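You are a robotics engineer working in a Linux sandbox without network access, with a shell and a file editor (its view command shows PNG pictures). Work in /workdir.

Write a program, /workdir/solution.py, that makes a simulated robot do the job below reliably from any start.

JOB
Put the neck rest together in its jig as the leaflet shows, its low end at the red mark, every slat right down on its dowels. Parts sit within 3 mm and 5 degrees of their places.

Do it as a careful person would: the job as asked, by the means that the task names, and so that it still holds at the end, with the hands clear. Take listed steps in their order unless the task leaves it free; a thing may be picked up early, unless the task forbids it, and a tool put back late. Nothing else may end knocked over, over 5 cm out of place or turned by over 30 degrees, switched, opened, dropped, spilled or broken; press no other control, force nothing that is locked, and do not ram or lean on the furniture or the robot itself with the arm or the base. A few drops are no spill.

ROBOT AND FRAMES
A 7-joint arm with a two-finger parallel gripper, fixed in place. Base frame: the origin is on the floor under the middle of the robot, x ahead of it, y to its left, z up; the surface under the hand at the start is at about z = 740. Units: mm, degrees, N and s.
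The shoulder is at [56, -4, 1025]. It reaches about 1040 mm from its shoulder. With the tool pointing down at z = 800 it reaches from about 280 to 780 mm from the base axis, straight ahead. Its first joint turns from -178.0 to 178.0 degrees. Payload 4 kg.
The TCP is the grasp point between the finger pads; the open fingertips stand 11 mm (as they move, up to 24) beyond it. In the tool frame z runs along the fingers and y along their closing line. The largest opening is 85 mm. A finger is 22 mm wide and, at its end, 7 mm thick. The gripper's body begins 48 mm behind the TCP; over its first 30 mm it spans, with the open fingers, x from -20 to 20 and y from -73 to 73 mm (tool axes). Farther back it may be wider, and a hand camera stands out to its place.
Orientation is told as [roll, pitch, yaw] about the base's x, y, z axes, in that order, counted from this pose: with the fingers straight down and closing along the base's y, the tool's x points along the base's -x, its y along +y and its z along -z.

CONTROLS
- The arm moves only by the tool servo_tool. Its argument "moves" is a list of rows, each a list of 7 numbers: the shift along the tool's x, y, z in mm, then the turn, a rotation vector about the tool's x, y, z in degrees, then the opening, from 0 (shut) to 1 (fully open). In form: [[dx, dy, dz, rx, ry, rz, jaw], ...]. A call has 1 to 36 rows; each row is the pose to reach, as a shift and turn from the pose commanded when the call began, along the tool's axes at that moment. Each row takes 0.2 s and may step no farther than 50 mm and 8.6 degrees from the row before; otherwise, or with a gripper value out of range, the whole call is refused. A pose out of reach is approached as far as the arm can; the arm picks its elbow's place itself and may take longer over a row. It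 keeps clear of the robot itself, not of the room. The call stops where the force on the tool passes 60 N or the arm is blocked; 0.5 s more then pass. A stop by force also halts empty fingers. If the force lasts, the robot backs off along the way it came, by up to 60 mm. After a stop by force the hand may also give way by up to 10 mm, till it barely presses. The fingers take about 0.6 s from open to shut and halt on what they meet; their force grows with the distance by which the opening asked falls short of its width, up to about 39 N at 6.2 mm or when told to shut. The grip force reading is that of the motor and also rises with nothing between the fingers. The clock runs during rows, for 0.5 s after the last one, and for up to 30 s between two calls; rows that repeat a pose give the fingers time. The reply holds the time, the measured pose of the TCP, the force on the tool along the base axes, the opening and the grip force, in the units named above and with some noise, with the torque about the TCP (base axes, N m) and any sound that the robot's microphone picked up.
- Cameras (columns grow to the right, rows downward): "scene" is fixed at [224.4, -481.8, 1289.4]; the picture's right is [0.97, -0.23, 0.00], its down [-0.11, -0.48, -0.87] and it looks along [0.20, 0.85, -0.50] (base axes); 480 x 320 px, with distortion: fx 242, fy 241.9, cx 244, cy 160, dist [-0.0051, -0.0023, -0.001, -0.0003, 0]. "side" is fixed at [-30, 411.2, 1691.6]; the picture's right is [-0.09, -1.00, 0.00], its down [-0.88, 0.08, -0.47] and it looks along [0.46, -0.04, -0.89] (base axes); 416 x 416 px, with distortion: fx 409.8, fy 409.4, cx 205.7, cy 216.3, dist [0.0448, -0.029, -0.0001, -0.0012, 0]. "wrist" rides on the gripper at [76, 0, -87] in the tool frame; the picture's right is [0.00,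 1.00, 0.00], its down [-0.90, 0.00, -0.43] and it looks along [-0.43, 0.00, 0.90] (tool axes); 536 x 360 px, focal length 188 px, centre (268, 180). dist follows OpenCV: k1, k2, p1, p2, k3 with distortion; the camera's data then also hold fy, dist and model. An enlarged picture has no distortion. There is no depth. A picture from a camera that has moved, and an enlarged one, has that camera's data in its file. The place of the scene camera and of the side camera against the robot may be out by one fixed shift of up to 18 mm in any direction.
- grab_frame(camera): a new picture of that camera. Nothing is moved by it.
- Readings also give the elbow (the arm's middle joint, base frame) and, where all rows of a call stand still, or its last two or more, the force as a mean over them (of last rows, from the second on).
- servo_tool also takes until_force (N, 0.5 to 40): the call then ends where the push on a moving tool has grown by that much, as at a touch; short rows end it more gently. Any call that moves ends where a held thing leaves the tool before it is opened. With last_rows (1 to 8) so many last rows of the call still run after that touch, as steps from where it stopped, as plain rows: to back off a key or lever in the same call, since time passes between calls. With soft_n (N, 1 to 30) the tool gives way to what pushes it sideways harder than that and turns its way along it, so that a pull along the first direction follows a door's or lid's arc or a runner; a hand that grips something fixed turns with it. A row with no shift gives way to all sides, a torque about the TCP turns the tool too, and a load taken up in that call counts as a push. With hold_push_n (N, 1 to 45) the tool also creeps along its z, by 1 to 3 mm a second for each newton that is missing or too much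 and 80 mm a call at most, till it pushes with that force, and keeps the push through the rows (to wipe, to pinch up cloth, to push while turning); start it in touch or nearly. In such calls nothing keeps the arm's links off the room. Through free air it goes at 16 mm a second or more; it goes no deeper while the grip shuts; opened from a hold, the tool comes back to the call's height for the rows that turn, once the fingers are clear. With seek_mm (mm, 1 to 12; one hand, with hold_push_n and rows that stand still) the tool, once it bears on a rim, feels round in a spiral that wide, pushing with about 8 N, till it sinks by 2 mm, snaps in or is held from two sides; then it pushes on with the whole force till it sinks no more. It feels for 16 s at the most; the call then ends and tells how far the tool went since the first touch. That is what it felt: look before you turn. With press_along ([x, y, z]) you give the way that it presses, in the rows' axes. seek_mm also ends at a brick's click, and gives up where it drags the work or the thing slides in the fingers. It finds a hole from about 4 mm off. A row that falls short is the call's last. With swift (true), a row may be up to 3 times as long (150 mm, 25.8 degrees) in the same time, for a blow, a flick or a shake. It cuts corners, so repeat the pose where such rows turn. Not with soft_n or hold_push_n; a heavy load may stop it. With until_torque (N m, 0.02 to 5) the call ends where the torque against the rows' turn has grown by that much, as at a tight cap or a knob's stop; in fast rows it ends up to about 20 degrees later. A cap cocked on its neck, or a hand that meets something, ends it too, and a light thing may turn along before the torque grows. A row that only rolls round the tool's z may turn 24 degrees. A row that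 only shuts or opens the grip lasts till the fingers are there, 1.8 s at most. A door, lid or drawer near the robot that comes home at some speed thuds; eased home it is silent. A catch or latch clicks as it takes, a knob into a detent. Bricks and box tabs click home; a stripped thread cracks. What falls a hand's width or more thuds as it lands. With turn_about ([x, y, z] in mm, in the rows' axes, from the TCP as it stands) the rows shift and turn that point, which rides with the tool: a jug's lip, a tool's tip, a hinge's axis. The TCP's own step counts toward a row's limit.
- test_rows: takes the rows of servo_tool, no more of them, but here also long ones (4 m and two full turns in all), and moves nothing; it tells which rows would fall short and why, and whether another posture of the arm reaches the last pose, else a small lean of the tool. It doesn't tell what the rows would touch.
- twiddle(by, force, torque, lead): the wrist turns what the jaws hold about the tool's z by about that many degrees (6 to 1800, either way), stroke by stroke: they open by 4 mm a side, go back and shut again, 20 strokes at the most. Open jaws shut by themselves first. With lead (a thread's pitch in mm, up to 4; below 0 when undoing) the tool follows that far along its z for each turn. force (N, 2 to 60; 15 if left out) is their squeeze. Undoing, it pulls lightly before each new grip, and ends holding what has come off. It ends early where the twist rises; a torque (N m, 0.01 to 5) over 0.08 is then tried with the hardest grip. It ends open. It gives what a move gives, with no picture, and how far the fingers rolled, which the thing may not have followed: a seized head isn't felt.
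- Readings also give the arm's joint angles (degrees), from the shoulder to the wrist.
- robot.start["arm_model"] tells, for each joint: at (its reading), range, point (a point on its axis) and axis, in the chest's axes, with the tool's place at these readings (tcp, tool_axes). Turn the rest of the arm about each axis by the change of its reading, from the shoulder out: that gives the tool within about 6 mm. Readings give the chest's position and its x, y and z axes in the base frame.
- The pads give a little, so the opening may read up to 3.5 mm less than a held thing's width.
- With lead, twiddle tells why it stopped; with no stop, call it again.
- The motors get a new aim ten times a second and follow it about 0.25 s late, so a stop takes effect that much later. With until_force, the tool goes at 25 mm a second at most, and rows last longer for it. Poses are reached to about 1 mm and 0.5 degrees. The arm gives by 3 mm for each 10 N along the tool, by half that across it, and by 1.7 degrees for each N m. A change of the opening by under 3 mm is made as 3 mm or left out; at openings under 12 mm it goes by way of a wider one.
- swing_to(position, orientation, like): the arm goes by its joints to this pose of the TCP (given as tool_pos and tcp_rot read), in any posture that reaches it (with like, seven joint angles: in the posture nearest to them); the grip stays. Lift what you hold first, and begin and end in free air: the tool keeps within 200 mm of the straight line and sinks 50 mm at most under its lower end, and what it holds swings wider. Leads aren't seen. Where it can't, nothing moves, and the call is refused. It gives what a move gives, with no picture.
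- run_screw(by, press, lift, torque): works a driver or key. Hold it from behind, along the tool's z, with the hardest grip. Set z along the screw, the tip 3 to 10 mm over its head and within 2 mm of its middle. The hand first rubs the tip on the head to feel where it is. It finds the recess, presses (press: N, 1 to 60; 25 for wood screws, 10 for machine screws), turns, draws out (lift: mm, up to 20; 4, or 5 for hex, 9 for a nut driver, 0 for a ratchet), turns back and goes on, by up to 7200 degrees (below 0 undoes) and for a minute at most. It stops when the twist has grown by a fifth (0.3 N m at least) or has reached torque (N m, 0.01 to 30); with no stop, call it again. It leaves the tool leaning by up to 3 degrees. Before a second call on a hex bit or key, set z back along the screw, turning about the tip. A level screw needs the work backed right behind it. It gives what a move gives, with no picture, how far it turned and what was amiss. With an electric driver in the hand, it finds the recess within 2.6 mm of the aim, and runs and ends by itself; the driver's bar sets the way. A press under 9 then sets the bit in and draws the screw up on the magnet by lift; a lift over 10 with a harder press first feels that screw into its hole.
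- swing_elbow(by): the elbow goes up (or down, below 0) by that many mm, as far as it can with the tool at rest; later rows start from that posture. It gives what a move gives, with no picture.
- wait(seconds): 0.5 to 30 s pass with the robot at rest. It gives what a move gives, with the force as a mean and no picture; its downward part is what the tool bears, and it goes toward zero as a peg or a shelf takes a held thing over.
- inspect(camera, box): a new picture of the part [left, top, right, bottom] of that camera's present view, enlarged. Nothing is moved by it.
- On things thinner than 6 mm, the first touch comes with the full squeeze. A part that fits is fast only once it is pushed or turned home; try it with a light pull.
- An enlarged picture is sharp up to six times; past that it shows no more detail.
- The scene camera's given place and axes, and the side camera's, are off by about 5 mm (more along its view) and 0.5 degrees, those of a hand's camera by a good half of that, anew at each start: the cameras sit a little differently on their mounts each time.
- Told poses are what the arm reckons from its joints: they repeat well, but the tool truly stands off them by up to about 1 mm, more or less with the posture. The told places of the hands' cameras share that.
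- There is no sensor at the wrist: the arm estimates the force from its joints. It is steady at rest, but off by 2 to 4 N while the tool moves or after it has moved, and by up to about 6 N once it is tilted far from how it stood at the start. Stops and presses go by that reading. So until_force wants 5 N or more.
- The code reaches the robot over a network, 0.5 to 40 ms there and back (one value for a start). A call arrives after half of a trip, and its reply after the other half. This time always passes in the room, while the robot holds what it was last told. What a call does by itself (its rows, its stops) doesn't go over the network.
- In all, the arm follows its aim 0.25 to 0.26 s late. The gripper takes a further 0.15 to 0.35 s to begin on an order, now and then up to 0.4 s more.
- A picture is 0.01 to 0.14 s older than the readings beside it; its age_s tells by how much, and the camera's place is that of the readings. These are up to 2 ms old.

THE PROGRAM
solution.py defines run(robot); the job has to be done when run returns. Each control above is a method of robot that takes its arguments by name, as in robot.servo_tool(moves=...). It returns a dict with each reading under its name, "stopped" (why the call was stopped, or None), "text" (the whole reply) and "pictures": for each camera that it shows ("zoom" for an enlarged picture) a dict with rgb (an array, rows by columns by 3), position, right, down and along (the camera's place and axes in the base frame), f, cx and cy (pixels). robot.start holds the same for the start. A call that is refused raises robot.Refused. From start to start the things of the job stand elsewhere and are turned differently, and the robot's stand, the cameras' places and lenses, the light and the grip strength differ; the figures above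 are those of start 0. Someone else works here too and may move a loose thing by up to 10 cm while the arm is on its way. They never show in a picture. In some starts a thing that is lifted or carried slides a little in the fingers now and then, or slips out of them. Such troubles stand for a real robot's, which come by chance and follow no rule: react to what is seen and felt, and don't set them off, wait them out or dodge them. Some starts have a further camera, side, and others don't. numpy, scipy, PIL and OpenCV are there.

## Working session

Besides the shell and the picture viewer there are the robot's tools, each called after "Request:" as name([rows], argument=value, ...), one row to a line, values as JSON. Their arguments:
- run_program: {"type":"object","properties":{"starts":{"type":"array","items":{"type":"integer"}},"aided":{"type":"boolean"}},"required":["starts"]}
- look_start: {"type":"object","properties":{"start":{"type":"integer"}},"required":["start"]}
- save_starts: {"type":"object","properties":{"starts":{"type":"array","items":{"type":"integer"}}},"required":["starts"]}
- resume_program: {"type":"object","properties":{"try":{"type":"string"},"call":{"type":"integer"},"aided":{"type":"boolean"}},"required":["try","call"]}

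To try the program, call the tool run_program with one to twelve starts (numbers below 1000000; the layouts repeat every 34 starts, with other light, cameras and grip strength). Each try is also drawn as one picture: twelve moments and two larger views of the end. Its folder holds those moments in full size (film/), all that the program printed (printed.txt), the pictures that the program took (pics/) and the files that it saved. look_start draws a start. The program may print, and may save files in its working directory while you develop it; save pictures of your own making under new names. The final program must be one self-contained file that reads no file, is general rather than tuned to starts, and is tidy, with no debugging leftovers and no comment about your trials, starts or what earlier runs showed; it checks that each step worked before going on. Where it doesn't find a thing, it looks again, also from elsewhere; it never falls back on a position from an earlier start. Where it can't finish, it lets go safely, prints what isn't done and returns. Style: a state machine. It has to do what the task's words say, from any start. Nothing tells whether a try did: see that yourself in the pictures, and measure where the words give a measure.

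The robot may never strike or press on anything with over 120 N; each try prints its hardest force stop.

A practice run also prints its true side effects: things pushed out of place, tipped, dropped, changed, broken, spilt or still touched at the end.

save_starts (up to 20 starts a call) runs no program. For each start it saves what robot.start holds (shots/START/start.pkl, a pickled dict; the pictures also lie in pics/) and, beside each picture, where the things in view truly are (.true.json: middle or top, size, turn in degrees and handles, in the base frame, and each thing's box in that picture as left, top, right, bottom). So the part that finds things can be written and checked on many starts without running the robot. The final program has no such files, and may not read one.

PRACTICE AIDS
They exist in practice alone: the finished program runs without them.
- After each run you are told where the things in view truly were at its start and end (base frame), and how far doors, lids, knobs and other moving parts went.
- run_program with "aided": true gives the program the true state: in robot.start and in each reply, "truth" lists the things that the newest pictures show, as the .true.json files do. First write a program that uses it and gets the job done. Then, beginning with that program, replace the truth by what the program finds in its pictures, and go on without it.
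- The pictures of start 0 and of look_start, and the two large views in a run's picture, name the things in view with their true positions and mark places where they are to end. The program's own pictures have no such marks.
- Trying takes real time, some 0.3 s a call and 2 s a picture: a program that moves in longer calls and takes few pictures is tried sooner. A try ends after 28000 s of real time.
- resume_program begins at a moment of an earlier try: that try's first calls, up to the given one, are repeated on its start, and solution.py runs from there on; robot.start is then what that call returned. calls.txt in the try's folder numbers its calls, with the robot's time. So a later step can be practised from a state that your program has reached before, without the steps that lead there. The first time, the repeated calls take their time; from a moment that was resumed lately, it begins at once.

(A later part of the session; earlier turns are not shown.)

```bash
cd /workdir; cat src/e_arm.py src/f_plan.py
```

```text
# ----------------------------------------------------------------------------- the arm

UPPER_ARM, FOREARM = 420.8, 314.4
WRIST_REACH = (285.0, 729.0)         # how near and how far the wrist's centre may be from the shoulder
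JIGGLE = ((0, 0, 1), (0, 0, -1), (0, 0, 2), (0, 0, -2), (0, 2, 0), (0, -2, 0), (2, 0, 0), (-2, 0, 0), (0, 0, 0))


class Trouble(Exception):
    """A step did not go as planned."""


class FellShort(Trouble):
    """The arm could not get to a pose, though it touched nothing."""


class Arm:
    """Motions and pictures; every move is planned from the measured pose."""

    def __init__(self, robot):
        self.robot = robot
        self.reading = robot.start
        self.jaw = robot.start["gripper_width"]
        self.mount = np.eye(4)
        joints = robot.start["arm_model"]["point"]
        self.shoulder = np.array(robot.start["chest position"]) + (*joints[0][:2], joints[1][2])

    @property
    def pose(self):
        turned = Rotation.from_euler("xyz", self.reading["tcp_rot"], degrees=True).as_matrix()
        return pose(self.reading["tool_pos"], turned @ TOOL_DOWN)

    @property
    def opening(self):
        return self.reading["gripper_width"]

    def azimuth(self, place):
        return bearing(place[:3, 3] - self.shoulder)

    def twist(self, place):
        """How far the camera's side is turned from pointing straight away from the robot."""
        return wrap(bearing(place[:3, 0]) - self.azimuth(place))

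    def posture(self, place):
        """With the elbow up: the upper arm's forward lean, and the wrist's bend inward and sideways."""
        wrist = apply(place, -WRIST_LENGTH * Z) - self.shoulder
        span, side = norm(wrist), unit(np.cross(Z, wrist))
        spread = np.arccos(min((UPPER_ARM ** 2 + span ** 2 - FOREARM ** 2) / (2 * UPPER_ARM * span), 1))
        upper = turn(-side * np.degrees(spread)) @ unit(wrist)
        fore = unit(wrist - UPPER_ARM * upper)
        return (np.degrees(np.arctan2(upper @ np.cross(side, Z), upper[2])),
                np.degrees(np.arctan2(place[:3, 2] @ np.cross(side, fore), place[:3, 2] @ fore)),
                np.degrees(np.arcsin(place[:3, 2] @ side)))

    def span(self, place):
        return norm(apply(place, -WRIST_LENGTH * Z) - self.shoulder)

    def reaches(self, place, spare=0.0):
        if not WRIST_REACH[0] < self.span(place) < WRIST_REACH[1] - spare or abs(self.twist(place)) > 140:
            return False
        lean, inward, sideways = self.posture(place)
        return lean > 12 and -0.4 * abs(sideways) < inward < 105

    def bend(self, place):
        return norm(self.posture(place)[1:])

    def strain(self, place):
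        """A cost for poses that turn the last joint far, or nearly stretch the wrist or the arm straight."""
        return abs(self.twist(place)) / 60 + max(22 - self.bend(place), 0) / 4 + max(self.span(place) - 700, 0) / 5

    def at_ease(self, place):
        """Whether a pose is in reach with the joints well away from where they could flip over."""
        return self.reaches(place) and self.bend(place) > 12 and self.span(place) > 330

    def send(self, poses, **options):
        """Run through poses, given as if the tool stood just where it was told to; True if not stopped."""
        start, jaw = self.pose, float(np.clip(self.jaw / MAX_OPENING, 0, 1))
        self.reading = self.robot.servo_tool(moves=[[*offset(start, p).tolist(), jaw] for p in poses], **options)
        if "left the tool" in (self.reading["stopped"] or ""):
            raise Trouble("the part slipped out of the fingers")
        return self.reading["stopped"] is None

    def leg(self, start, end, speed, twist=None):
        """Eased rows from one pose straight to another, turning the way that the wrist can."""
        swing = wrap(self.azimuth(end) - self.azimuth(start))
        yaw = swing + self.twist(end) - (self.twist(start) if twist is None else twist)
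        rest = turn_vector(start[:3, :3].T @ turn(-Z * yaw) @ end[:3, :3])
        shift = end[:3, 3] - start[:3, 3]
        count = int(np.ceil(1.3 * max(norm(shift) / speed, (abs(yaw) + norm(rest)) / 7.0, 0.5)))
        shares = np.arange(1, count + 1) / count
        return [pose(start[:3, 3] + share * shift, turn(Z * yaw * share) @ start[:3, :3] @ turn(rest * share))
                for share in 0.45 * shares + 0.55 * shares ** 2 * (3 - 2 * shares)]

    def path(self, places, speed=40.0):
        return [row for start, end in zip(places, places[1:]) for row in self.leg(start, end, speed)]

    def follow(self, rows):
        """Run rows through free air, in as few calls as they allow."""
        while rows:
            start, count = self.pose, 1
            while count < min(len(rows), 34) and norm(turn_vector(inverse(start) @ rows[count])) < 100:
                count += 1
            batch, rows = rows[:count], rows[count:]
            if not self.send(batch + batch[-1:] * (0 if rows else 2)) and "force" in self.reading["stopped"]:
                raise Trouble("the hand ran into something")
            miss = offset(batch[-1], self.pose)
            if norm(miss[:3]) > 10 or norm(miss[3:]) > 3:
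                raise FellShort("a move fell short")
            rows = rows and self.leg(self.pose, batch[-1], 40.0) + rows

    def move(self, *places, speed=40.0):
        self.follow(self.path([self.pose, *places], speed))

    def back_off(self, shift):
        """Shift the tool, as far as the arm can."""
        self.send(self.leg(self.pose, shifted(self.pose, shift), 15.0))

    def settle(self, place):
        """Go to a pose nearby, and trim it till it is about as exact as the arm gets."""
        for _ in range(4):
            miss = offset(place, self.pose)
            if norm(miss[:3]) + 1.5 * norm(miss[3:]) < 1.2:
                return
            self.move(place, speed=20)

    def feel(self, place, force, step=2.5):
        """Go straight to a pose in short rows; True if a touch of that force ended it."""
        start = self.pose
        count = int(np.clip(np.ceil(norm(offset(start, place)[:3]) / step), 1, 34))
        rows = [blend(start, place, (k + 1) / count) for k in range(count)]
        return not self.send(rows + rows[-1:], until_force=force)

    def tip_height(self, surface):
        """The height of the shut fingertips over a surface (the xy plane of a pose)."""
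        return apply(inverse(surface) @ self.pose, lattice((-11, 11), (0,), (fingertip_depth(0),)))[:, 2].min()

    def probe(self, surface, force):
        """Lower the shut fingertips onto a surface; a touch that comes early is tried once more."""
        for _ in range(2):
            self.feel(shifted(self.pose, -surface[:3, 2] * (self.tip_height(surface) + 14)), force)
            if self.tip_height(surface) < 6:
                break

    def bear_down(self, held, rows, **options):
        self.send(rows, hold_push_n=12, press_along=(-held[:3, 2] @ self.pose[:3, :3]).tolist(), **options)

    def seek(self, held):
        """Press a held part down lightly while the tool feels round for the place where it sinks in."""
        self.bear_down(held, [self.pose] * 6, seek_mm=5)

    def jiggle(self, held):
        """Press a held part down lightly while it makes small moves in its own axes."""
        places = [held @ level_pose(x, y, 0, yaw) @ inverse(held) @ self.pose for x, y, yaw in JIGGLE]
        self.bear_down(held, [place for place in places for _ in range(2)])

    def set_jaw(self, opening):
        self.jaw = opening
        self.send([self.pose] * 4)

    def unwind(self):
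        """Turn the camera to the far side of the hand, towards the middle of the last joint's range."""
        start = self.pose
        last = self.reading["joint angles"][6]
        twist = last + wrap(self.twist(start) - last)
        self.follow(self.leg(start, pose(start[:3, 3], hand_axes(self.azimuth(start), 0)), 40.0, twist))

    def raise_elbow(self, beyond=0.0):
        """Bring the elbow back up over the hand if it has swung out by more than an angle."""
        angles = self.reading["joint angles"]
        if abs(angles[2]) > beyond and abs(angles[5]) > 15 and self.posture(self.pose)[0] > 10:
            self.reading = self.robot.swing_elbow(by=200)
            debug("elbow", angles, self.reading["joint angles"])

    @property
    def contorted(self):
        angles = self.reading["joint angles"]
        return angles[1] < 0 or abs(angles[2]) > 80 or abs(angles[4]) > 100 or angles[5] < 0 or abs(angles[6]) > 165

    def straighten(self, spot):
        """Rise, then swing the joints to the plain posture, with the hand upright at a spot in free air."""
        for aside in (0, 0, -45, 45, -45, 45, -90, 90, 0, 0):
            if self.pose[2, 3] < spot[2] - 80:
                outward = 30 if self.span(self.pose) < 550 else -30
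                self.back_off(turn(Z * (self.azimuth(self.pose) + aside)) @ (outward, 0, 45))
        azimuth = self.azimuth(pose(spot))
        self.reading = self.robot.swing_to(position=spot.tolist(), orientation=[0.0, 0.0, wrap(azimuth + 180)],
                                           like=[azimuth, 20, 0, 90, 0, 70, 0])
        debug("straightened", self.reading["joint angles"], self.reading["stopped"])

    def look(self, points=None, margin=15.0):
        """A picture from the hand, enlarged as far as it still holds those of the points above the fingers."""
        if points is not None:
            whole = self.robot.start["pictures"]["wrist"]
            size = np.array(whole["rgb"].shape[1::-1])
            local = apply(inverse(self.pose @ CAMERA_IN_TOOL), points)
            depth = np.maximum(local[:, 2:], 20)
            low = np.clip(((local[:, :2] - margin) / depth * whole["f"]).min(0) + size / 2, 0, size)
            high = np.clip(((local[:, :2] + margin) / depth * whole["f"]).max(0) + size / 2, 0, size * (1, 0.6))
            half = size / 2 * max(((high - low) / size).max(), 1 / 6)
            if half[0] < 0.45 * size[0]:
                middle = np.clip((low + high) / 2, half, size - half)
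                box = [int(v) for v in (*(middle - half), *(middle + half))]
                return View(self.robot.inspect(camera="wrist", box=box)["pictures"]["zoom"], self.mount, self.opening)
        return View(self.robot.grab_frame(camera="wrist")["pictures"]["wrist"], self.mount, self.opening)

    def viewpoint(self, target, yaw, lean, distance):
        """A pose in reach, near the one asked for, that shows a target well above the fingers."""
        sight, side = turn(-Y * 8) @ Z, turn(Z * bearing(target - self.shoulder)) @ Y
        options = []
        for pull, nearer in product(range(-32, 50, 4), range(0, 40, 8)):
            axes = turn(-side * pull) @ hand_axes(yaw, lean)
            place = pose(target - axes @ (sight * distance * (1 - nearer / 100) + CAMERA_IN_TOOL[:3, 3]), axes)
            if self.reaches(place, spare=25) and self.span(place) > 380 and place[2, 3] > target[2] + 120:
                options.append((abs(pull) + nearer + 2 * max(21 - self.posture(place)[0], 0), place))
        if not options:
            raise FellShort("no viewpoint is in reach")
        return min(options, key=lambda option: option[0])[1]
# ----------------------------------------------------------------------------- ways to hold a part

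LEAN = 18.0        # the hand's usual lean, which gives its camera a good view of a held part
DETOUR = 15.0      # the cost of each time that a part has to be put down and taken anew


@dataclass(eq=False)
class Grasp:
    hand: np.ndarray       # the tool's pose in the part's frame
    span: float            # of the wood between the open fingers
    width: float           # and the least that it may be between the shut ones
    taken_at: float        # the part's roll when it is taken
    left_at: float         # and when it is put down
    cost: float
    direct: bool = False   # whether the part can go straight into the jig, held like this
    opening: float = 0.0


def face_grasps(shape, taken_at, left_at, xs, depths, detours, leans=(LEAN, 10, 2, 25, 32, 40, 48)):
    """Grasps across a part, from over whatever is up at a given roll: a long face, or else an edge."""
    cos, sin = abs(roll(taken_at)[1, 1:3])
    for x, depth, yaw, lean in product(xs, depths, (0, 180), leans):
        section = np.array([shape.thickness, shape.top(x + 11 * sin)])
        span, height, axes = round(section @ (cos, sin), 1), section @ (sin, cos), hand_axes(yaw, lean)
        tip = Z * (height / 2 - depth + 11 * np.sin(np.radians(lean)))
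        hand = pose((x, 0, section[1] / 2)) @ roll(-taken_at) @ pose(tip - axes[:, 2] * fingertip_depth(span), axes)
        direct = not detours and abs(x - xs[0]) < 40
        cost = abs(lean - LEAN) / 5 + abs(x - xs[0]) / 8 + (depths[0] - depth) / 3 + DETOUR * max(detours, not direct)
        yield Grasp(hand, span, section.min() if taken_at % 90 else span, taken_at, left_at, cost, direct)


def handle_grasps(shape, handles, width, slants, clearance):
    """Grasps by a horn or dowel of a part that lies on its side; a quarter turn then stands it up."""
    for handle, side, slant, yaw in product(handles, (-1, 1), slants, (-90, 90)):
        axes = turn(-X * side * slant) @ hand_axes(yaw, 0)
        across, up = 1.8 + 11 * np.cos(np.radians(slant)), clearance + 11 * np.sin(np.radians(slant))
        tip = np.array([0, side * (across - shape.thickness / 2), up])
        hand = handle @ pose(tip - axes[:, 2] * fingertip_depth(width), axes)
        if apply(hand, hand_points(width))[:, 2].min() > 12:
            yield Grasp(hand, width, width, 90 * side, 0, DETOUR + abs(slant - slants[0]) / 5)


def list_grasps(shape):
    """All ways to take a part, the best first. One that is the wrong way up is left tilted, to tip over."""
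    xs = shape.grip_x + np.array([0, -12, 12, -35, 35, -60, 60, -80, 80] + [-120, 120] * (shape is SLAT))
    depths = {STRETCHER: (20, 16, 12), CHEEK: (37, 31, 25), SLAT: (13, 9.5, 6.5)}[shape]
    grasps = list(face_grasps(shape, 0, 0, xs, depths, 0))
    for side in (-1, 1):
        if shape is SLAT:
            grasps += face_grasps(shape, 90 * side, 50 * side, xs[:5], (14,), 1)
        else:
            grasps += face_grasps(shape, 90 * side, 90 * side, (14, -22, -59) if shape is CHEEK else xs[:7], (14, 9), 2)
            grasps += face_grasps(shape, 180, 140 * side, xs[:5], (14,), 3)
        for angle in (65, 45, 25) * (shape is not CHEEK):
            left_at = min(angle, 50) if shape is SLAT else angle
            grasps += face_grasps(shape, angle * side, left_at * side, xs[[0, 3, 4]], (22, 17, 12), 2, (LEAN, 2, 35))
    if shape is STRETCHER:
        grasps += handle_grasps(shape, [pose((x, 0, 14)) for x in (-117.75, 117.75)], 14.5, (55, 65, 45, 72), 3.5)
    if shape is CHEEK:
        grasps += handle_grasps(shape, DOWELS[4:2:-1], 2 * DOWEL_RADIUS, (68, 60), 3.0)
    return sorted(grasps, key=lambda grasp: grasp.cost)


GRASPS = {shape: list_grasps(shape) for shape in (STRETCHER, CHEEK, SLAT)}

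# ----------------------------------------------------------------------------- the bench and what is on it

STEPS = ([("stretcher", level_pose(x, 0, 0, 90)) for x in (SLOT_X, -SLOT_X)]
         + [("cheek", level_pose(0, y, 0, 0)) for y in (-NOTCH_Y, NOTCH_Y)]
         + [(colour, dowel @ level_pose(0, 0, 0, 90)) for colour, dowel in zip(SLAT_COLOURS, DOWELS)])
HALF_TURN = level_pose(0, 0, 0, 180)
PARKING = {"stretcher": [level_pose(-66, y, 0, yaw) for y in (-15, 15) for yaw in (0, 180)],
           "cheek": [level_pose(0, y, STRETCHER.height, yaw) @ pose(-27 * X) for y in (0, 40) for yaw in (0, 180)]}


class Skyline:
    """A map of how high things stand on the bench, each of them grown by a margin."""

    CELL, CELLS = 5.0, 480

    def __init__(self, things, bench):
        heights = np.full((self.CELLS, self.CELLS), bench, np.float32)
        points = np.vstack([thing.points for thing in things])
        np.maximum.at(heights, self.cells(points), points[:, 2])
        self.heights = cv2.dilate(heights, cv2.getStructuringElement(cv2.MORPH_ELLIPSE, (9, 9)))

    def cells(self, points):
        cells = np.clip(np.round(points[..., :2] / self.CELL + self.CELLS / 2), 0, self.CELLS - 1).astype(int)
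        return cells[..., 0], cells[..., 1]

    def gap(self, points):
        """The least height of a set of points over what is under them."""
        return (points[..., 2] - self.heights[self.cells(points)]).min(-1)

    def lift(self, rows, points):
        """Rows raised, in one smooth hump, till these points of the tool pass over everything."""
        heights = np.array([row[2, 3] + max(12 - self.gap(apply(row, points)), 0) for row in rows])
        apart = abs(np.subtract.outer(*[np.arange(len(rows))] * 2))
        heights = (heights - 20 * np.maximum(apart - 1, 0)).max(1)
        heights = np.minimum(np.maximum.accumulate(heights), np.maximum.accumulate(heights[::-1])[::-1])
        return [shifted(row, Z * (height - row[2, 3])) for row, height in zip(rows, heights)]


class Bench:
    """What is known of the jig and the parts, and the plans that follow from it."""

    def __init__(self, arm, jig):
        self.arm, self.jig = arm, jig
        self.level, self.facing = jig[2, 3] - PLATE[2], bearing(jig[:3, 0])
        self.loose, self.placed = [], [None] * len(STEPS)

    @property
    def step(self):
        return self.placed.index(None)

    @property
    def missing(self):
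        """The kinds of the parts whose whereabouts are unknown."""
        kinds = [kind for (kind, _), part in zip(STEPS, self.placed) if part is None]
        for part in self.loose:
            kinds.remove(part.kind)
        return kinds

    @property
    def uncovered(self):
        """The parts that carry no other."""
        layers = [[part for part in self.placed[a:b] if part] for a, b in ((4, None), (2, 4), (0, 2))]
        return self.loose + next(filter(None, layers), [])

    def things(self, but=None):
        return [Part("jig", self.jig)] + [part for part in self.loose + self.placed if part and part is not but]

    def forget(self, part):
        self.loose = [other for other in self.loose if other is not part]
        self.placed = [None if other is part else other for other in self.placed]

    def stands(self, part):
        return part.pose[2, 2] > 0.999 and abs(part.pose[2, 3] - self.level) < 1

    def room(self, points, things):
        """The least distance from some points to these things; far below 0 if they meet bench or leaflet."""
        if points[:, 2].min() < self.level + 0.8 or at_leaflet(self.jig, points).any():
            return -99.0
        return min(thing.distance(points).min() for thing in things)

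    def seats(self):
        """The poses that put the next part in its place, going by the parts that carry it."""
        kind, place = STEPS[self.step]
        if kind == "cheek":
            far, near = (max((apply(part.pose, X * x) for x in (-NOTCH_Y, NOTCH_Y)),
                             key=lambda p: place[1, 3] * apply(inverse(self.jig), p)[1]) for part in self.placed[:2])
            return [level_pose(*((far + near) / 2)[:2], self.jig[2, 3], bearing(far - near))]
        seat = self.jig @ place
        if kind != "stretcher":
            right, left = (cheek.pose @ DOWELS[self.step - 4] for cheek in self.placed[2:4])
            along = unit(left[:3, 3] - right[:3, 3])
            across = unit(np.cross(left[:3, 2] + right[:3, 2], along))
            seat = pose((left[:3, 3] + right[:3, 3]) / 2, np.column_stack([along, across, np.cross(along, across)]))
        return [seat, seat @ HALF_TURN]

    def seat_for(self, hand):
        """The seat that suits the arm best with the hand so placed on the part; None if none is in reach."""
        seats = [seat for seat in self.seats() if all(self.arm.reaches(seat @ pose(Z * z) @ hand) for z in (0, 32))]
        return min(seats, key=lambda seat: self.arm.strain(seat @ hand), default=None)

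    def seated(self, part):
        """Whether a part seems to lie in the next seat."""
        return any(norm(apply(seat, part.shape.points) - part.points).max() < 3.5 for seat in self.seats())

    def in_the_way(self, part):
        """Whether a part lies in the next seat or just over it."""
        points = apply(self.seats()[0], SHAPES[STEPS[self.step][0]].points)
        return min(part.distance(points + Z * rise).min() for rise in (0, 15, 30)) < 2

    def plan_grasp(self, part, things, shunned=()):
        """The best way to take a part that the arm's reach and the things round it allow; or None."""
        best, due = None, part.kind == STEPS[self.step][0]
        for grasp in GRASPS[part.shape]:
            if best and grasp.cost > best.cost:
                break
            tool, level = part.pose @ grasp.hand, (part.pose @ roll(-grasp.taken_at))[2, 2]
            if level < 0.6 or not (self.arm.reaches(tool) and self.arm.reaches(shifted(tool, 50 * Z))):
                continue
            seat = self.seat_for(grasp.hand) if grasp.direct and due else None
            cost = grasp.cost + self.arm.strain(tool) + 10 * (1 - level) + 4 * sum(h is grasp.hand for h in shunned)
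            cost += DETOUR * (grasp.direct and due) if seat is None else self.arm.strain(seat @ grasp.hand)
            if best and cost > best.cost or self.room(apply(tool, hand_points(grasp.span)), things) == -99:
                continue
            for margin in (5.0, 4.0, 3.0, 2.0):
                points = apply(tool, hand_points(grasp.span + 2 * margin))
                points = np.vstack([points + way_out(tool) * rise for rise in (0, 15, 40)])
                room = min(self.room(points, things), part.distance(points).min() + 3)
                if room > margin - 0.5:
                    break
            cost += 5 - margin + 4 * max(1.5 - room, 0)
            if room > -2 and (best is None or cost < best.cost):
                best = replace(grasp, cost=cost, direct=seat is not None, opening=grasp.span + 2 * margin)
        return best

    def slide_out(self, part, lift):
        """The shift along its length that a part needs before it can be lifted past what overhangs it."""
        things, along = self.things(but=part), unit(part.pose[:3, 0] * (1, 1, 0))

        def room(shifts):
            return min(thing.distance(part.points + shift).min() for thing in things for shift in shifts)

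        def cost(slide):
            sideways = room(np.linspace(3 * Z, slide + 3 * Z, 6))
            upward = room([slide + lift + Z * rise for rise in range(0, 90, 8)])
            return norm(slide) / 50 + max(-2 - sideways, 0) * slide.any() + max(-2 - upward, 0) * 2

        return min((along * length for length in (0, -20, 20, -40, 40, -70, 70)), key=cost)

    def hemmed_in(self):
        """A slat so near the jig that the cheeks would keep the hand from it, with a grasp for now; or None."""
        cheeks = [Part(kind, self.jig @ place) for kind, place in STEPS if kind == "cheek"]
        for part in self.loose:
            if part.shape is SLAT and abs(apply(inverse(self.jig), part.middle)[1]) < 210:
                now, later = (self.plan_grasp(part, self.things(but=part) + more) for more in ([], cheeks))
                if now and (later is None or later.cost > now.cost + 4):
                    return part, now
        return None

    def spots(self, part, angle, things):
        """Poses in which a part would rest, rolled by an angle: on the jig if it is due, and on the bare bench."""
        skyline, spots = Skyline(things, self.level), []
        shifts = apply(self.jig, lattice(range(-150, 106, 15), range(-555, 556, 15), (0,))) * (1, 1, 0)
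        shifts = shifts[abs(norm((shifts - self.arm.shoulder)[:, :2]) - 550) < 220]
        for yaw in range(0, 360, 30):
            place = resting(part.shape, np.zeros(3), self.facing + yaw, angle, self.level)
            points = shifts[:, None] + apply(place, part.shape.points)
            x, y, _ = np.moveaxis(apply(inverse(self.jig), points), -1, 0)
            on_bench = (x > -170) & (abs(y) < 620) & ~at_leaflet(self.jig, points)
            spots += [shifted(place, shift) for shift in shifts[on_bench.all(1) & (skyline.gap(points) > -0.5)]]
        if angle == 0 and part.kind == STEPS[self.step][0]:
            spots += [self.jig @ place for place in PARKING.get(part.kind, ())
                      if self.room(apply(self.jig @ place, part.shape.points + Z), things) > 0]
        return sorted(spots, key=lambda s: norm(s[:3, 3] - part.pose[:3, 3]) + 2 * norm(s[:3, 3] - self.jig[:3, 3]))

    def free_spot(self, part, grasp):
        """Where to put a held part down: in easy reach, and best so that it is easy to take again; or None."""
        things, rated = self.things(but=part), []
        if part.kind != STEPS[self.step][0]:
            things += [Part(kind, self.jig @ place) for kind, place in STEPS]
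        for spot in self.spots(part, grasp.left_at, things):
            tool = spot @ grasp.hand
            if not (self.arm.at_ease(tool) and self.arm.at_ease(shifted(tool, 60 * Z))):
                continue
            room = self.room(apply(tool, hand_points(grasp.span + 8)), things)
            if room > 4:
                then = self.plan_grasp(Part(part.kind, spot), things)
                rated.append(((then.cost if then else 99) + 2 * self.arm.strain(tool) + max(10 - room, 0) / 2
                              + norm(spot[:3, 3] - self.jig[:3, 3]) / 100, spot))
                if len(rated) > 25 and min(r[0] for r in rated) < grasp.cost or len(rated) > 100:
                    break
        return min(rated, key=lambda r: r[0])[1] if rated else None

    def route(self, goal, points, part, speed):
        """Rows for the lowest clear way to a pose, for these points of the hand and the part in it, if any."""
        arm, start, skyline = self.arm, self.arm.pose, Skyline(self.things(but=part), self.level)

        def stop_near(place, inward):
            """A stop nearer to the robot or farther from it, with the hand leaning no more than usual."""
            if inward is None:
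                return []
            upright = pose(place[:3, 3], hand_axes(bearing(place[:3, 0]), 0))
            share = LEAN / max(norm(offset(upright, place)), LEAN)
            return [shifted(blend(upright, place, share), turn(Z * arm.azimuth(place)) @ X * -inward)]

        ways = []
        for first, last in product((None, 0, 70, -70, 150), repeat=2):
            stops = [start, *stop_near(start, first), *stop_near(goal, last), goal]
            rows = skyline.lift([start] + arm.path(stops, speed), points)
            faults = sum(2 * at_leaflet(self.jig, apply(row, points)).any() + 3 * (arm.span(row) > WRIST_REACH[1])
                         + (not arm.at_ease(row)) for row in rows)
            ways.append((faults + len(rows) / 5, rows))
            if len(ways) == 1 and not faults:
                break
        rows = min(ways, key=lambda way: way[0])[1]
        if len(ways) > 1: debug("route", ways[0][0] - len(ways[0][1]) / 5, min(w[0] for w in ways) - len(rows) / 5, len(ways[0][1]), len(rows))
        return arm.leg(start, rows[0], speed) + rows + arm.leg(rows[-1], goal, speed)
```

```bash
cd /workdir; cat src/g_job.py
```

```text
# ----------------------------------------------------------------------------- the job

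BENCH_LEVEL = 740.0                   # roughly, till the jig has been touched
CALIBRATION_VIEWS = ((0, 35, 270), (-85, 20, 300), (-70, -5, 290), (0, -10, 290), (70, -5, 290), (85, 20, 300),
                     (0, 10, 230))    # yaw, lean and distance
SURVEY = [[(40, 430), (40, 270)], [(40, -270), (40, -430)], [(140, 500), (140, 350)], [(140, -350), (140, -500)],
          [(-40, 560), (-40, 200)], [(-40, -200), (-40, -560)], [(0, -90), (0, 90)]]   # pairs of spots by the jig
INSERTION = {STRETCHER: (30, 17, -2), CHEEK: (46, 34, -2), SLAT: (30, 21, 7.5)}   # heights: hover, entry, end
SEEN = 0.15                           # the least agreement of a picture with a part's pose
MAX_SETBACKS = 16                     # troubles and detours in one step


class Assembly:
    """The state machine: each state is a method that returns the next one."""

    def __init__(self, robot):
        self.arm, self.bench = Arm(robot), None
        self.part = self.grasp = self.seat = None    # what is being handled, how, and where it is to go
        self.grip = None                             # the part's pose in the tool's frame, while it is held
        self.tried, self.presses, self.setbacks = [], 0, 0
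        self.failed = None                           # the state that met the last trouble

    # -- the hand and what it holds

    @property
    def held(self):
        return self.arm.pose @ self.grip

    @property
    def holding(self):
        return self.grip is not None and self.arm.opening > self.grasp.width - 5

    @property
    def others(self):
        return self.bench.things(but=self.part)

    def travel(self, goal):
        arm, points, part, speed = self.arm, hand_points(round(self.arm.opening)), None, 40.0
        if self.grip is not None:
            points = np.vstack([points, apply(self.grip, self.part.shape.points)])
            part, speed = self.part, 20.0 if self.part.shape is CHEEK else 25.0
        arm.raise_elbow(beyond=35)
        for _ in range(3):
            try:
                return arm.follow(self.bench.route(goal, points, part, speed))
            except FellShort:
                debug("fell short", arm.reading["text"].replace("\n", " | "))
                if part is None:
                    self.straighten()
                arm.raise_elbow()
        raise FellShort("the arm cannot get there")

    def straighten(self):
        self.arm.straighten(apply(self.bench.jig, (-40, 0, 310)))

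    def view_from(self, target, yaw, lean, distance, points):
        if self.arm.contorted:
            self.straighten()
        self.travel(self.arm.viewpoint(target, yaw, lean, distance))
        return self.arm.look(points)

    def clear_of_part(self, tool):
        """The first pose on the way out from a grasp at which the fingers could shut over the part."""
        for rise in range(20, 90, 3):
            place = shifted(tool, way_out(tool) * rise)
            if self.part.distance(apply(place, hand_points(0))).min() > 10:
                break
        return place

    def check_grip(self):
        """See whether the part has slid in the fingers; False if the picture doesn't show how it lies there."""
        if not self.holding:
            raise Trouble("the part is no longer in the fingers")
        shape, view = self.part.shape, self.arm.look(apply(self.held, self.part.shape.points))
        before, anyhow = view.tool @ self.grip, (6, 0.3, 3, 0.3, 4, 0.4)
        sunk, quality = refit(shape, before, [view], (0, 0, 3, 0, 0, 0), [-Z * z for z in (0, 4, 8, 12)])
        free, better = refit(shape, sunk, [view], anyhow, [X * x for x in (0, -8, 8)])
        if better < 1.5 * SEEN:
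            free, better = refit(shape, before, [view], anyhow, lattice(range(-24, 25, 8), (0,), range(-15, 1, 5)))
        place, seen = free if better > quality + 0.1 else sunk, max(quality, better) > SEEN
        debug("in hand", offset(before, sunk)[:3], quality, offset(before, free), better, self.arm.opening)
        if seen and norm(apply(place, shape.points) - apply(before, shape.points)).max() > 1.5:
            self.grip = inverse(view.tool) @ place
        debug_held(self)
        return seen

    def lower(self):
        """Lower the held part straight down till it rests; a touch well above the bench has to come twice."""
        def gap():
            return apply(self.held, self.part.shape.points)[:, 2].min() - self.bench.level

        force, touched_at = 7, np.inf
        for _ in range(8):
            touched = self.arm.feel(shifted(self.arm.pose, -Z * np.clip(gap() + 2, 1, 80)), force)
            if gap() < 4 or touched and gap() > touched_at - 3:
                break
            if touched:
                force, touched_at = 10, gap()

    def let_go(self, slack):
        self.grip = None
        self.arm.set_jaw(self.arm.opening + slack)
        self.arm.move(self.clear_of_part(self.arm.pose), speed=15)

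    # -- finding things

    def rediscover(self, views, kind, near, guess=None):
        """Look in these views for a part that may lie any way round a spot, or else close to a guessed pose."""
        bench, known = self.bench, self.bench.things()
        found = find_parts(views, [kind], bench.level, known) + [find_astray(views, kind, near, bench.level, known)]
        if guess is not None:
            found.append(confirm(views, kind, guess, bench.level, known))
        found = [part for part in found if part and possible(part, bench.level, known) > 0.7]
        debug("rediscover", kind, [(p.middle, round(roll_of(p.pose)), round(evidence(p, views, known), 2)) for p in found])
        if found:
            bench.loose.append(max(found, key=lambda part: evidence(part, views, known) + 0.05 * bench.stands(part)))

    def still_there(self, part, views, least):
        """False if the views show that a part has left its pose; a loose part's pose is brought up to date."""
        others = self.bench.things(but=part)
        face = apply(part.pose, face_points(part.shape))
        if sum(in_sight(view, face, others).mean() > 0.7 for view in views) < 2:
            return True
        place = self.in_place(part, views, others, least)
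        if place is not None and self.bench.stands(part):
            part.pose = place
        return place is not None

    def review(self, views, parts):
        """See which of these parts have moved, and seek them; the one that was handled last is sought anyway."""
        bench = self.bench
        gone = [part for part in parts if part is self.part or not self.still_there(part, views, SEEN)]
        steps = [bench.placed.index(part) if part in bench.placed else None for part in gone]
        for part in gone:
            bench.forget(part)
        for part in gone:
            self.rediscover(views, part.kind, part.middle, part.pose)
        for part, step in zip(gone, steps):
            if part is self.part or part.kind not in bench.missing or overlap(part, bench.things()) > 0.2:
                continue
            if self.still_there(part, views, 0.6 * SEEN):
                debug("restored", part.kind, step)
                if step is None:
                    bench.loose.append(part)
                else:
                    bench.placed[step] = part

    def in_place(self, part, views, others, least=SEEN):
        """The exact pose of a part that should not have moved; None if the views don't show it there."""
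        place, quality = refit(part.shape, part.pose, views, (3, 3, 0, 0, 0, 2), others=others)
        debug("in place", part.kind, offset(part.pose, place), quality)
        return place if quality > least and norm(apply(place, part.shape.points) - part.points).max() < 3.5 else None

    # -- states

    def locate_jig(self):
        """Find the jig, calibrate the hand's camera on it, and touch it for its height."""
        arm, level = self.arm, BENCH_LEVEL + PLATE[2]
        arm.unwind()
        views = [View(picture, opening=MAX_OPENING if name == "wrist" else None)
                 for name, picture in arm.robot.start["pictures"].items()]
        sightings = sorted(filter(None, (find_jig(view, level) for view in views)), key=lambda found: -found[1])
        spots = [(place[:3, 3], bearing(place[:3, 0]), 330) for place, _ in sightings]
        spots += [(turn(Z * yaw) @ (600, 0, level), yaw, 450) for yaw in (0, -35, 35, -70, 70)]
        for spot, yaw, distance in spots:
            arm.move(arm.viewpoint(spot, yaw, 15, distance))
            views = [arm.look()]
            sighting = find_jig(views[0], level)
            if sighting:
                break
        else:
            raise Trouble("the jig is nowhere in sight")
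        jig = fit(JIG, sighting[0], views, (20, 20, 0, 0, 0, 8), (20, 14, 10, 6, 4))
        for yaw, lean, distance in CALIBRATION_VIEWS:
            arm.move(arm.viewpoint(jig[:3, 3], bearing(jig[:3, 0]) + yaw, lean, distance))
            views.append(arm.look(apply(jig, JIG.points)))
        jig, arm.mount = calibrate(views, jig, 50)
        debug("jig0", jig[:3, 3], bearing(jig[:3, 0]), offset(np.eye(4), arm.mount), agreement(JIG, jig, views), arm.reading["joint angles"])
        if min(agreement(JIG, jig, views)) < 0.3:
            raise Trouble("the pictures of the jig do not agree")
        arm.jaw = 0
        arm.move(jig @ pose(45 * Z, hand_axes(0, LEAN)))
        arm.probe(jig, 8)
        jig = shifted(jig, Z * arm.tip_height(jig))
        arm.move(shifted(arm.pose, 30 * Z), speed=20)
        jig, arm.mount = calibrate(views, jig, 0.1)
        self.bench, arm.jaw = Bench(arm, jig), 40
        debug("jig", jig[:3, 3], self.bench.facing, offset(np.eye(4), arm.mount), agreement(JIG, jig, views))
        return self.survey

    def survey(self):
        """Look along the bench till every part is accounted for."""
        bench = self.bench
        for spots in SURVEY:
            if not bench.missing:
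                break
            views = [self.view_from(apply(bench.jig, (x, y, 0)), bench.facing, 15, 500,
                                    apply(bench.jig, lattice((x - 220, x + 230), (y - 240, y + 240), (0, 60))))
                     for x, y in spots]
            bench.loose += [part for part in find_parts(views, bench.missing, bench.level, bench.things())
                            if not at_leaflet(bench.jig, part.middle - 20 * bench.jig[:3, 0])]
            for kind in set(bench.missing) if self.setbacks else ():
                self.rediscover(views, kind, apply(bench.jig, (*np.mean(spots, 0), 0)))
        debug("survey", [(p.kind, apply(inverse(bench.jig), p.pose[:3, 3]).round().tolist()) for p in bench.loose], bench.missing)
        if self.part and self.part not in bench.things() and self.part.kind in bench.missing and self.setbacks < 3:
            raise Trouble("the part that went astray has not been found yet")
        return self.choose

    def choose(self):
        """Pick the part for the next step, and the way to take it; one that does not stand well comes first."""
        arm, bench = self.arm, self.bench
        self.part = None
        if arm.contorted:
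            self.straighten()
        if None not in bench.placed:
            return self.check_all
        kind = STEPS[bench.step][0]
        parts = [part for part in bench.loose if bench.in_the_way(part)]
        parts = parts or [part for part in bench.loose if part.kind == kind]
        for part in parts:
            if part.kind == kind and bench.seated(part) and self.presses < 2:
                self.part, self.grasp = part, GRASPS[part.shape][0]
                return self.revisit
        plans = [(part, bench.plan_grasp(part, bench.things(but=part), self.tried)) for part in parts]
        plans = [(part, grasp) for part, grasp in plans if grasp]
        if not plans:
            raise Trouble(f"a {parts[0].kind} part cannot be taken" if parts else f"no {kind} part is to be seen")
        self.part, self.grasp = min(plans, key=lambda plan: plan[1].cost + 99 * bench.stands(plan[0])
                                    + min(norm(plan[0].middle - bench.jig[:3, 3]), 260) / 8)
        if kind == "cheek" and bench.stands(self.part) and self.setbacks < 4:
            self.part, self.grasp = bench.hemmed_in() or (self.part, self.grasp)
        self.tried.append(self.grasp.hand)
        debug("== step", bench.step, kind, self.part.pose[:3, 3], "roll", roll_of(self.part.pose), "hand", self.grasp.hand[:3, 3], self.grasp.hand[:3, 2], self.grasp.opening, self.grasp.cost, self.grasp.direct, self.grasp.taken_at, self.grasp.left_at)
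        return self.approach

    def approach(self):
        """Come over the part in two stages, with a fresh look at it after each."""
        arm, bench, part, hand = self.arm, self.bench, self.part, self.grasp.hand
        arm.jaw = self.grasp.opening
        backs = [part.pose @ hand @ pose(-Z * back) for back in range(130, 0, -10)]
        goal = next(filter(arm.reaches, backs), backs[-1])
        for slides in ((0, -8, 8, -16, 16), (0,)):
            self.travel(goal)
            views = [arm.look(part.points)]
            place, quality = refit(part.shape, part.pose, views, ON_A_LEVEL, [X * x for x in slides], self.others)
            debug("approach", offset(part.pose, place), quality, arm.reading["joint angles"])
            if quality < SEEN and (bench.stands(part) and self.grasp.direct
                                   or agreement(part.shape, place, views, self.others)[0] < 0.4):
                raise Trouble("the part is no longer where it was seen")
            part.pose = place
            goal = self.clear_of_part(place @ hand)
        arm.settle(goal)
        return self.take

    def take(self):
        arm, part, grasp = self.arm, self.part, self.grasp
        tool = part.pose @ grasp.hand
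        if arm.feel(tool, 9, 4.0):
            raise Trouble("a finger came down on something")
        debug("down", offset(tool, arm.pose), arm.opening)
        arm.set_jaw(0)
        debug("shut", arm.opening, arm.reading["grasp_force"], offset(tool, arm.pose))
        if not grasp.width - 5 < arm.opening < grasp.span + 3:
            raise Trouble("the fingers did not shut on the part")
        view = arm.look(part.points)
        place, quality = refit(part.shape, part.pose, [view], (3, 3, 0, 0, 0, 2), others=self.others)
        debug("taken", offset(part.pose, place), quality)
        if grasp.direct and quality < 0.7 * SEEN:
            raise Trouble("the part does not lie in the fingers as planned")
        self.grip, self.presses = inverse(view.tool) @ (place if quality > SEEN else part.pose), 0
        debug_held(self)
        lift = way_out(arm.pose) * 16
        slide = self.bench.slide_out(part, lift)
        debug("slide", slide)
        if slide.any():
            arm.move(shifted(arm.pose, slide + 2 * Z), speed=8)
        arm.move(shifted(arm.pose, lift), speed=12)
        self.seat = self.bench.seat_for(grasp.hand) if grasp.direct else None
        return self.carry_aside if self.seat is None else self.insert

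    def insert(self):
        """Carry the part over its seat and lower it in by feel, coaxing it if it hangs up."""
        arm, seat = self.arm, self.seat
        hover, entry, end = INSERTION[self.part.shape]

        def over_seat(height):
            return seat @ pose(Z * height) @ inverse(self.grip)

        def short_by():
            return apply(inverse(seat) @ self.held, lattice((-NOTCH_Y, NOTCH_Y), (0,), (0,)))[:, 2].max() - max(end, 0)

        self.travel(over_seat(hover))
        for tolerance in (3.0, 3.0, 8.0):
            if not self.check_grip() and self.setbacks < 2:
                raise Trouble("the part is not seen where the fingers should hold it")
            arm.settle(over_seat(entry))
            touched = arm.feel(over_seat(end), 10)
            debug("insert", touched, offset(seat, self.held), arm.reading["contact_force"], arm.reading["joint angles"])
            for coax in (arm.seek, arm.jiggle):
                if short_by() > 2:
                    coax(self.held)
                    debug("jiggled", offset(seat, self.held), arm.reading["contact_force"], coax.__name__, arm.reading["stopped"])
                    self.check_grip()
            if short_by() < tolerance:
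                self.part.pose = seat
                self.let_go(4 if self.part.shape is SLAT else 8)
                return self.press
            arm.move(over_seat(hover), speed=12)
        raise Trouble("the part does not go into its place")

    def revisit(self):
        """Go back to a part that lies in its seat already."""
        self.part.pose = self.seat = self.bench.seat_for(self.grasp.hand)
        if self.seat is None:
            raise Trouble("the seat is out of reach")
        self.travel(self.clear_of_part(self.seat @ self.grasp.hand))
        return self.press

    def press(self):
        """Push a stretcher or slat home with the shut fingers, which also tells whether it is right down."""
        arm, shape = self.arm, self.part.shape
        self.presses += 1
        if shape is not CHEEK:
            top = self.seat @ pose(Z * shape.height)
            arm.set_jaw(0)
            arm.probe(top, 15)
            debug("pressed", arm.tip_height(top))
            if arm.tip_height(top) > 2:
                arm.jiggle(top)
                debug("pressed again", arm.tip_height(top))
            height = arm.tip_height(top)
            arm.move(shifted(arm.pose, top[:3, 2] * 16), speed=12)
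            if abs(height) > 2.5:
                raise Trouble("the part is not right down in its place")
        return self.verify

    def verify(self):
        """See that the part sits in its place, and note just where, for the parts that go on it."""
        arm, bench, part = self.arm, self.bench, self.part
        arm.jaw = 40
        view = self.view_from(part.middle, bearing(arm.pose[:3, 0]), 15, 300, part.points)
        place = self.in_place(part, [view], self.others)
        if place is None:
            raise Trouble("the part is not seen in its place")
        part.pose = place
        bench.loose.remove(part)
        bench.placed[bench.step] = part
        self.tried, self.presses, self.setbacks = [], 0, 0
        return self.choose

    def carry_aside(self):
        """Take the held part to a free spot, from where it can be taken again in a better way."""
        self.part.pose = self.held
        spot = self.bench.free_spot(self.part, self.grasp)
        if spot is None:
            raise Trouble("there is no free spot for the part")
        debug("put down at", apply(inverse(self.bench.jig), spot[:3, 3]), bearing(spot[:3, 0]) - self.bench.facing, roll_of(spot))
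        self.travel(shifted(spot @ inverse(self.grip), 20 * Z))
        self.check_grip()
        self.tried = []
        return self.put_down

    def put_down(self):
        self.lower()
        debug("set", self.arm.reading["joint angles"])
        debug_held(self)
        self.part.pose, self.setbacks = self.held, self.setbacks + 1
        self.let_go(6)
        self.arm.back_off(self.arm.pose[:3, 2] * -30)
        return self.search

    def search(self):
        """Look from three sides round the part that was handled last, and note what has changed there."""
        bench = self.bench
        spot = (self.part.middle if self.part else bench.jig[:3, 3]) * (1, 1, 0) + Z * (bench.level + 20)
        self.arm.jaw = 40
        aside = 12 * (self.setbacks % 3 - 1)
        views = []
        for yaw, lean in ((-55, 28), (0, 12), (55, 28), (-25, 20), (25, 20)):
            if len(views) < 3:
                with suppress(FellShort):
                    views.append(self.view_from(spot, self.arm.azimuth(pose(spot)) + aside + yaw, lean, 400,
                                                spot + lattice((-190, 190), (-190, 190), (0, 60))))
        if len(views) < 2:
            raise Trouble("too few viewpoints are in reach")
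        self.review(views, sorted(bench.uncovered, key=lambda part: (part is not self.part, norm(part.middle - spot))))
        return self.survey

    def check_all(self):
        """With the hand well clear, see that every slat is still in its place."""
        bench = self.bench
        self.part, points = None, np.vstack([part.points for part in bench.placed])
        views = [self.view_from(points.mean(0), bench.facing + yaw, 20, 360, points) for yaw in (-50, 50)]
        self.review(views, bench.uncovered)
        if None in bench.placed:
            raise Trouble("a slat has left its place")
        return None

    def recover(self):
        """Get the hand free after a trouble, then look anew."""
        arm = self.arm
        if self.bench is None:
            return self.locate_jig
        if self.holding:
            return self.put_down if self.failed == self.carry_aside else self.carry_aside
        if self.grip is not None:
            self.part.pose, self.grip = self.held, None
        if arm.jaw < arm.opening:
            arm.set_jaw(arm.opening + 8)
        arm.back_off(way_out(arm.pose) * 40)
        return self.search

    def give_up(self):
        """Lower a held part till it rests, let go, rise, and tell what is left to do."""
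        arm, placed = self.arm, self.bench.placed if self.bench else [None] * len(STEPS)
        print("Not done:", ", ".join(f"part {k + 1} ({STEPS[k][0]})" for k, part in enumerate(placed) if not part))
        if self.holding:
            self.lower()
            arm.set_jaw(arm.opening + 10)
        arm.move(shifted(arm.pose, Z * np.clip(BENCH_LEVEL + 250 - arm.pose[2, 3], 0, 150)), speed=20)
        return None

    def run(self):
        state = self.locate_jig
        while state:
            last_try = self.setbacks > MAX_SETBACKS
            try:
                state = self.give_up() if last_try else state()
            except (Trouble, self.arm.robot.Refused) as trouble:
                print(f"In state '{state.__name__}': {trouble}")
                debug("TROUBLE", state.__name__, trouble, self.arm.reading["text"].replace("\n", " | "))
                self.failed, self.setbacks = state, self.setbacks + 1
                state = None if last_try else self.recover


def run(robot):
    Assembly(robot).run()
```

```bash
cd /workdir; cat dev/debug.py dev/footer.py dev/load.py dev/t3.py dev/reg.py dev/ed.py; cat dev/miss_main.py dev/drop_main.py dev/cfg.py; ls runs | tail -50; du -sh runs; df -h /workdir | tail -1
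```

```text
def debug(*a):
    np.set_printoptions(precision=2, suppress=True, linewidth=200, legacy='1.25')
    print(f'[{len(_REC[0].log) if _REC else 0}]', *[round(float(x), 2) if isinstance(x, (float, np.floating)) else np.array(x) if isinstance(x, tuple) else x for x in a], file=_LOG, flush=True)
_REC = []
import sys as _sys
_LOG = open('debug.txt', 'w') if __name__ != 'core' else _sys.stdout


def debug_held(job):
    held = job.held
    if not _REC: return
    debug("HELD", job.part.kind, apply(held, Z * job.part.shape.height / 2), bearing(held[:3, 0]), np.degrees(np.arccos(min(held[2, 2], 1))))
    for n, kw, r in _REC[0].log[::-1][:1]:
        for t in r.get("truth", {}).get("things", []) if isinstance(r.get("truth"), dict) else r.get("truth", []):
            d = np.array(t.get("centre", (0, 0, 0))) - apply(held, Z * job.part.shape.height / 2)
            if norm(d) < 28:
                debug("   truth", t["name"], "in part", d @ held[:3, :3], "in tool", d @ job.arm.pose[:3, :3], t["yaw"], t["tilt"])


# ---- development recorder (not part of the program)
import pickle as _pickle, time as _time, traceback as _tb
class _Rec:
    def __init__(s, robot):
        s._r = robot; s.start = robot.start; s.Refused = robot.Refused; s.log = [('start', {}, robot.start)]
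    def __getattr__(s, name):
        f = getattr(s._r, name)
        def call(**kw):
            r = f(**kw); s.log.append((name, kw, r)); return r
        return call
_run = run
def run(robot):
    rec = _Rec(robot); _REC.append(rec)
    try:
        _run(rec)
    finally:
        import cv2 as _cv
        out = []
        for n, kw, r in rec.log:
            r = dict(r); r['pictures'] = {k: {**p, 'rgb': _cv.imencode('.png', p['rgb'])[1]} for k, p in r.get('pictures', {}).items()}
            out.append((n, kw, r))
        _pickle.dump(out, open('rec.pkl', 'wb'))

_fa = find_astray
def find_astray(views, kind, near, bench, known):
    r = _fa(views, kind, near, bench, known)
    log = _REC[0].log
    ids = [i for i, (n, kw, x) in enumerate(log) if n in ('inspect', 'grab_frame')][-len(views):]
    _pickle.dump((ids, kind, near, bench, [(p.kind, p.pose) for p in known], r and r.pose), open(f'astray_{len(log)}_{kind}.pkl', 'wb'))
    return r
import sys,pickle,glob,re,numpy as np,cv2
sys.path.insert(0,'/workdir/dev')
from core import *
from truth import truth
np.set_printoptions(precision=2,suppress=True,linewidth=200)
def load(d):
    log=pickle.load(open(d+'/rec.pkl','rb'))
    for n,kw,r in log:
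        for p in r['pictures'].values(): p['rgb']=cv2.imdecode(p['rgb'],cv2.IMREAD_COLOR)
    return log
def pics(log):
    out=[];op=85
    for n,kw,r in log:
        op=r.get('gripper_width',op)
        if n in('inspect','grab_frame'):
            out.append((list(r['pictures'].values())[0],op))
    return out
def calib(d):
    t=open(d+'/debug.txt').read() if glob.glob(d+'/debug.txt') else open(d+'/printed.txt').read()
    m=re.search(r'jig \[(.*?)\] (\S+) \[(.*?)\]',t)
    return level_pose(*map(float,m[1].split()),float(m[2])),nudge(np.array(list(map(float,m[3].split()))))
def true_parts(s):
    return [Part(k,level_pose(*xy,740,yaw)) for k,xy,yaw in truth(s) if k!='leaflet']
def draw(view,items,scale=2,colour=(0,255,0)):
    img=np.clip(np.exp(view.colour)-20,0,255).astype(np.uint8)[...,::-1]
    img=cv2.resize(img,None,fx=scale,fy=scale,interpolation=cv2.INTER_CUBIC)
    for it in items:
        shape,place=it[:2]; c=it[2] if len(it)>2 else colour
        e=Edges(view,shape,place,1)
        for p in e.pixels: cv2.circle(img,tuple(np.round(((p+.5)*scale-.5)*16).astype(int).tolist()),12,c,-1,cv2.LINE_AA,4)
    return img
def case(f):
    d=f.rsplit('/',1)[0]
    if d not in _logs: _logs.clear(); _logs[d]=load(d)
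    log=_logs[d]; jig,m=calib(d)
    ids,kind,near,level,known,res=pickle.load(open(f,'rb'))
    vs=[View(list(log[i][2]['pictures'].values())[0],m,40) for i in ids]
    class R: start=log[0][2]
    arm=Arm(R); b=Bench(arm,jig); known=[Part(*k) for k in known]
    for p in known[1:]:
        k=[i for i,(kk,pl) in enumerate(STEPS) if norm(Part(kk,jig@pl).middle-p.middle)<4]
        if k: b.placed[k[0]]=p
        else: b.loose.append(p)
    T=[t for i in ids for t in log[i][2].get('truth',[])]
    return vs,kind,near,level,known,res,b,T
_logs={}
from load import *
d='runs/027_start10'; log=load(d); jig,m=calib(d); level=jig[2,3]-12
for ids in ((24,26),(33,35),(42,44)):
    vs=[View(list(log[i-1][2]['pictures'].values())[0],m,40) for i in ids]
    maps=[wood_maps(v) for v in vs]; known=[Part('jig',jig)]
    print(ids)
    for v,w in zip(vs,maps):
        for g in guesses(v,w['cheek'],CHEEK,level,6):
            p=fit(CHEEK,g,vs,ON_A_LEVEL,(6.0,4.0,2.5,1.8),known)
            face=apply(p,face_points(CHEEK))
            wooden=np.max([vv.sample(ww['cheek'],vv.project(face)) for vv,ww in zip(vs,maps)],0).mean()
            print('  ',g[:2,3],round(bearing(g[:3,0])),'->',p[:2,3],round(bearing(p[:3,0]),1),np.array(agreement(CHEEK,p,vs,known)),round(wooden,2))
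        print()
    for t in true_parts(10):
        if t.kind=='cheek':
            p=fit(CHEEK,shifted(t.pose,Z*(level-740)),vs,ON_A_LEVEL,(4.0,2.5,1.8),known); print(' true',t.pose[:2,3],p[:2,3],bearing(p[:3,0]),np.array(agreement(CHEEK,p,vs,known)))
    if ids[0]==24: cv2.imwrite('view/a.png',np.hstack([(w['cheek']*255).astype(np.uint8) for w in maps]))
from load import *
import core,time
core.debug=lambda *a:None
N={'stretcher':'stretcher','cheek':'cheek','pale':'pale','dark':'dark'}
for f in sorted(sum((glob.glob(a) for a in sys.argv[1:]),[])):
    vs,kind,near,level,known,res,b,T=case(f)
    T=[t for t in T if kind in t['name'] and all(norm(apply(k.pose,Z*k.shape.height/2)-t['centre'])>6 for k in known if k.kind==kind)]
    t0=time.time(); p=find_astray(vs,kind,near,level,known); t0=time.time()-t0
    err=None if p is None else round(min([norm(apply(p.pose,Z*p.shape.height/2)-t['centre']) for t in T]+[999]),1)
    g=None
    if p and b.placed.count(None): g=b.plan_grasp(p,b.things())
    print(f[5:],'truth',[(t['centre'],t['tilt']) for t in T[:1]],'old',res is not None,'err',err,p and round(np.prod(agreement(p.shape,p.pose,vs,known)),2),g and (g.taken_at,round(g.cost),g.direct),f'{t0:.1f}s',flush=True)
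def sub(f,a,b,cnt=1):
    f='/workdir/src/'+f
    t=open(f).read(); assert a in t,(f,a); open(f,'w').write(t.replace(a,b,cnt))
def between(f,a,b,new):
    f='/workdir/src/'+f
    t=open(f).read(); i=t.index(a); j=t.index(b,i); open(f,'w').write(t[:i]+new+t[j:])


# ---- forced aiming errors (development only)
_seat_for = Bench.seat_for
_take = Assembly.take
_rng = np.random.default_rng(5)
def _bad_take(self):
    nxt = _take(self)
    if self.seat is not None:
        true, a = self.seat, _rng.uniform(0, 360)
        self._true = true
        self.seat = true @ level_pose(*(turn(Z * a) @ X * 2.6)[:2], 0, _rng.normal(0, 0.5))
        debug('AIM OFF', offset(true, self.seat))
    return nxt
_bad_take.__name__ = 'take'
Assembly.take = _bad_take
_press = Assembly.press
def _fix_press(self):
    self.part.pose = self.seat = self._true
    return _press(self)
_fix_press.__name__ = 'press'
Assembly.press = _fix_press


# ---- forced drops (development only)
_travel = Assembly.travel
_state = {}
def _dropping_travel(self, goal):
    if 'rng' not in _state:
        _state['rng'] = rng = np.random.default_rng(int(self.arm.robot.start['pictures']['wrist']['rgb'].sum()) + SEED)
        _state['steps'] = PICK(rng)
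        debug('DROP STEPS', _state['steps'])
    if self.grip is not None and self.seat is not None and self.bench.step in _state['steps']:
        _state['steps'].remove(self.bench.step)
        arm, rng = self.arm, _state['rng']
        points = np.vstack([hand_points(round(arm.opening)), apply(self.grip, self.part.shape.points)])
        rows = self.bench.route(goal, points, self.part, 20.0 if self.part.shape is CHEEK else 25.0)
        k = min(int(rng.integers(4, len(rows) + 1)), 35)
        start = arm.pose
        rows = rows[:k]
        if TOPPLE(self):
            arm.follow(rows)
            held = self.held
            side = rng.choice([-1, 1])
            arm.move(shifted(held @ roll(35 * side) @ inverse(self.grip), 6 * Z))
        else:
            arm.reading = arm.robot.servo_tool(moves=[[*offset(start, p).tolist(), 0.0 if i < k - 3 else (arm.opening + 8) / 85] for i, p in enumerate(rows)])
        arm.set_jaw(self.grasp.width + 8)
        debug('FORCED DROP', k, len(rows), arm.opening, self.held[:3, 3])
        self.part.pose, self.grip = self.held, None
        raise Trouble('forced drop')
    return _travel(self, goal)
Assembly.travel = _dropping_travel

SEED = 3
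def PICK(rng): return {int(rng.integers(0, 2)), int(rng.integers(2, 4)), *map(int, rng.choice(range(4, 11), 3, replace=False))}
def TOPPLE(job): return False
010_start64
011_start5
012_start5
013_start34
014_start5
015_start10
015_start2
015_start3
015_start4
015_start5
015_start7
016_start10
016_start12
016_start14
016_start2
016_start3
016_start4
016_start5
016_start7
017_start1
017_start26
018_start19
018_start23
019_start19
019_start22
020_start2
020_start22
020_start6
020_start7
021_start2
021_start22
021_start6
021_start7
022_start2
023_start17
023_start2
023_start27
023_start6
023_start7
024_start10
024_start14
024_start17
024_start7
025_start10
026_start10
026_start27
026_start5
027_start10
027_start27
027_start5
2.7G	runs
/dev/vda        252G  4.2G   77G   6% /
```

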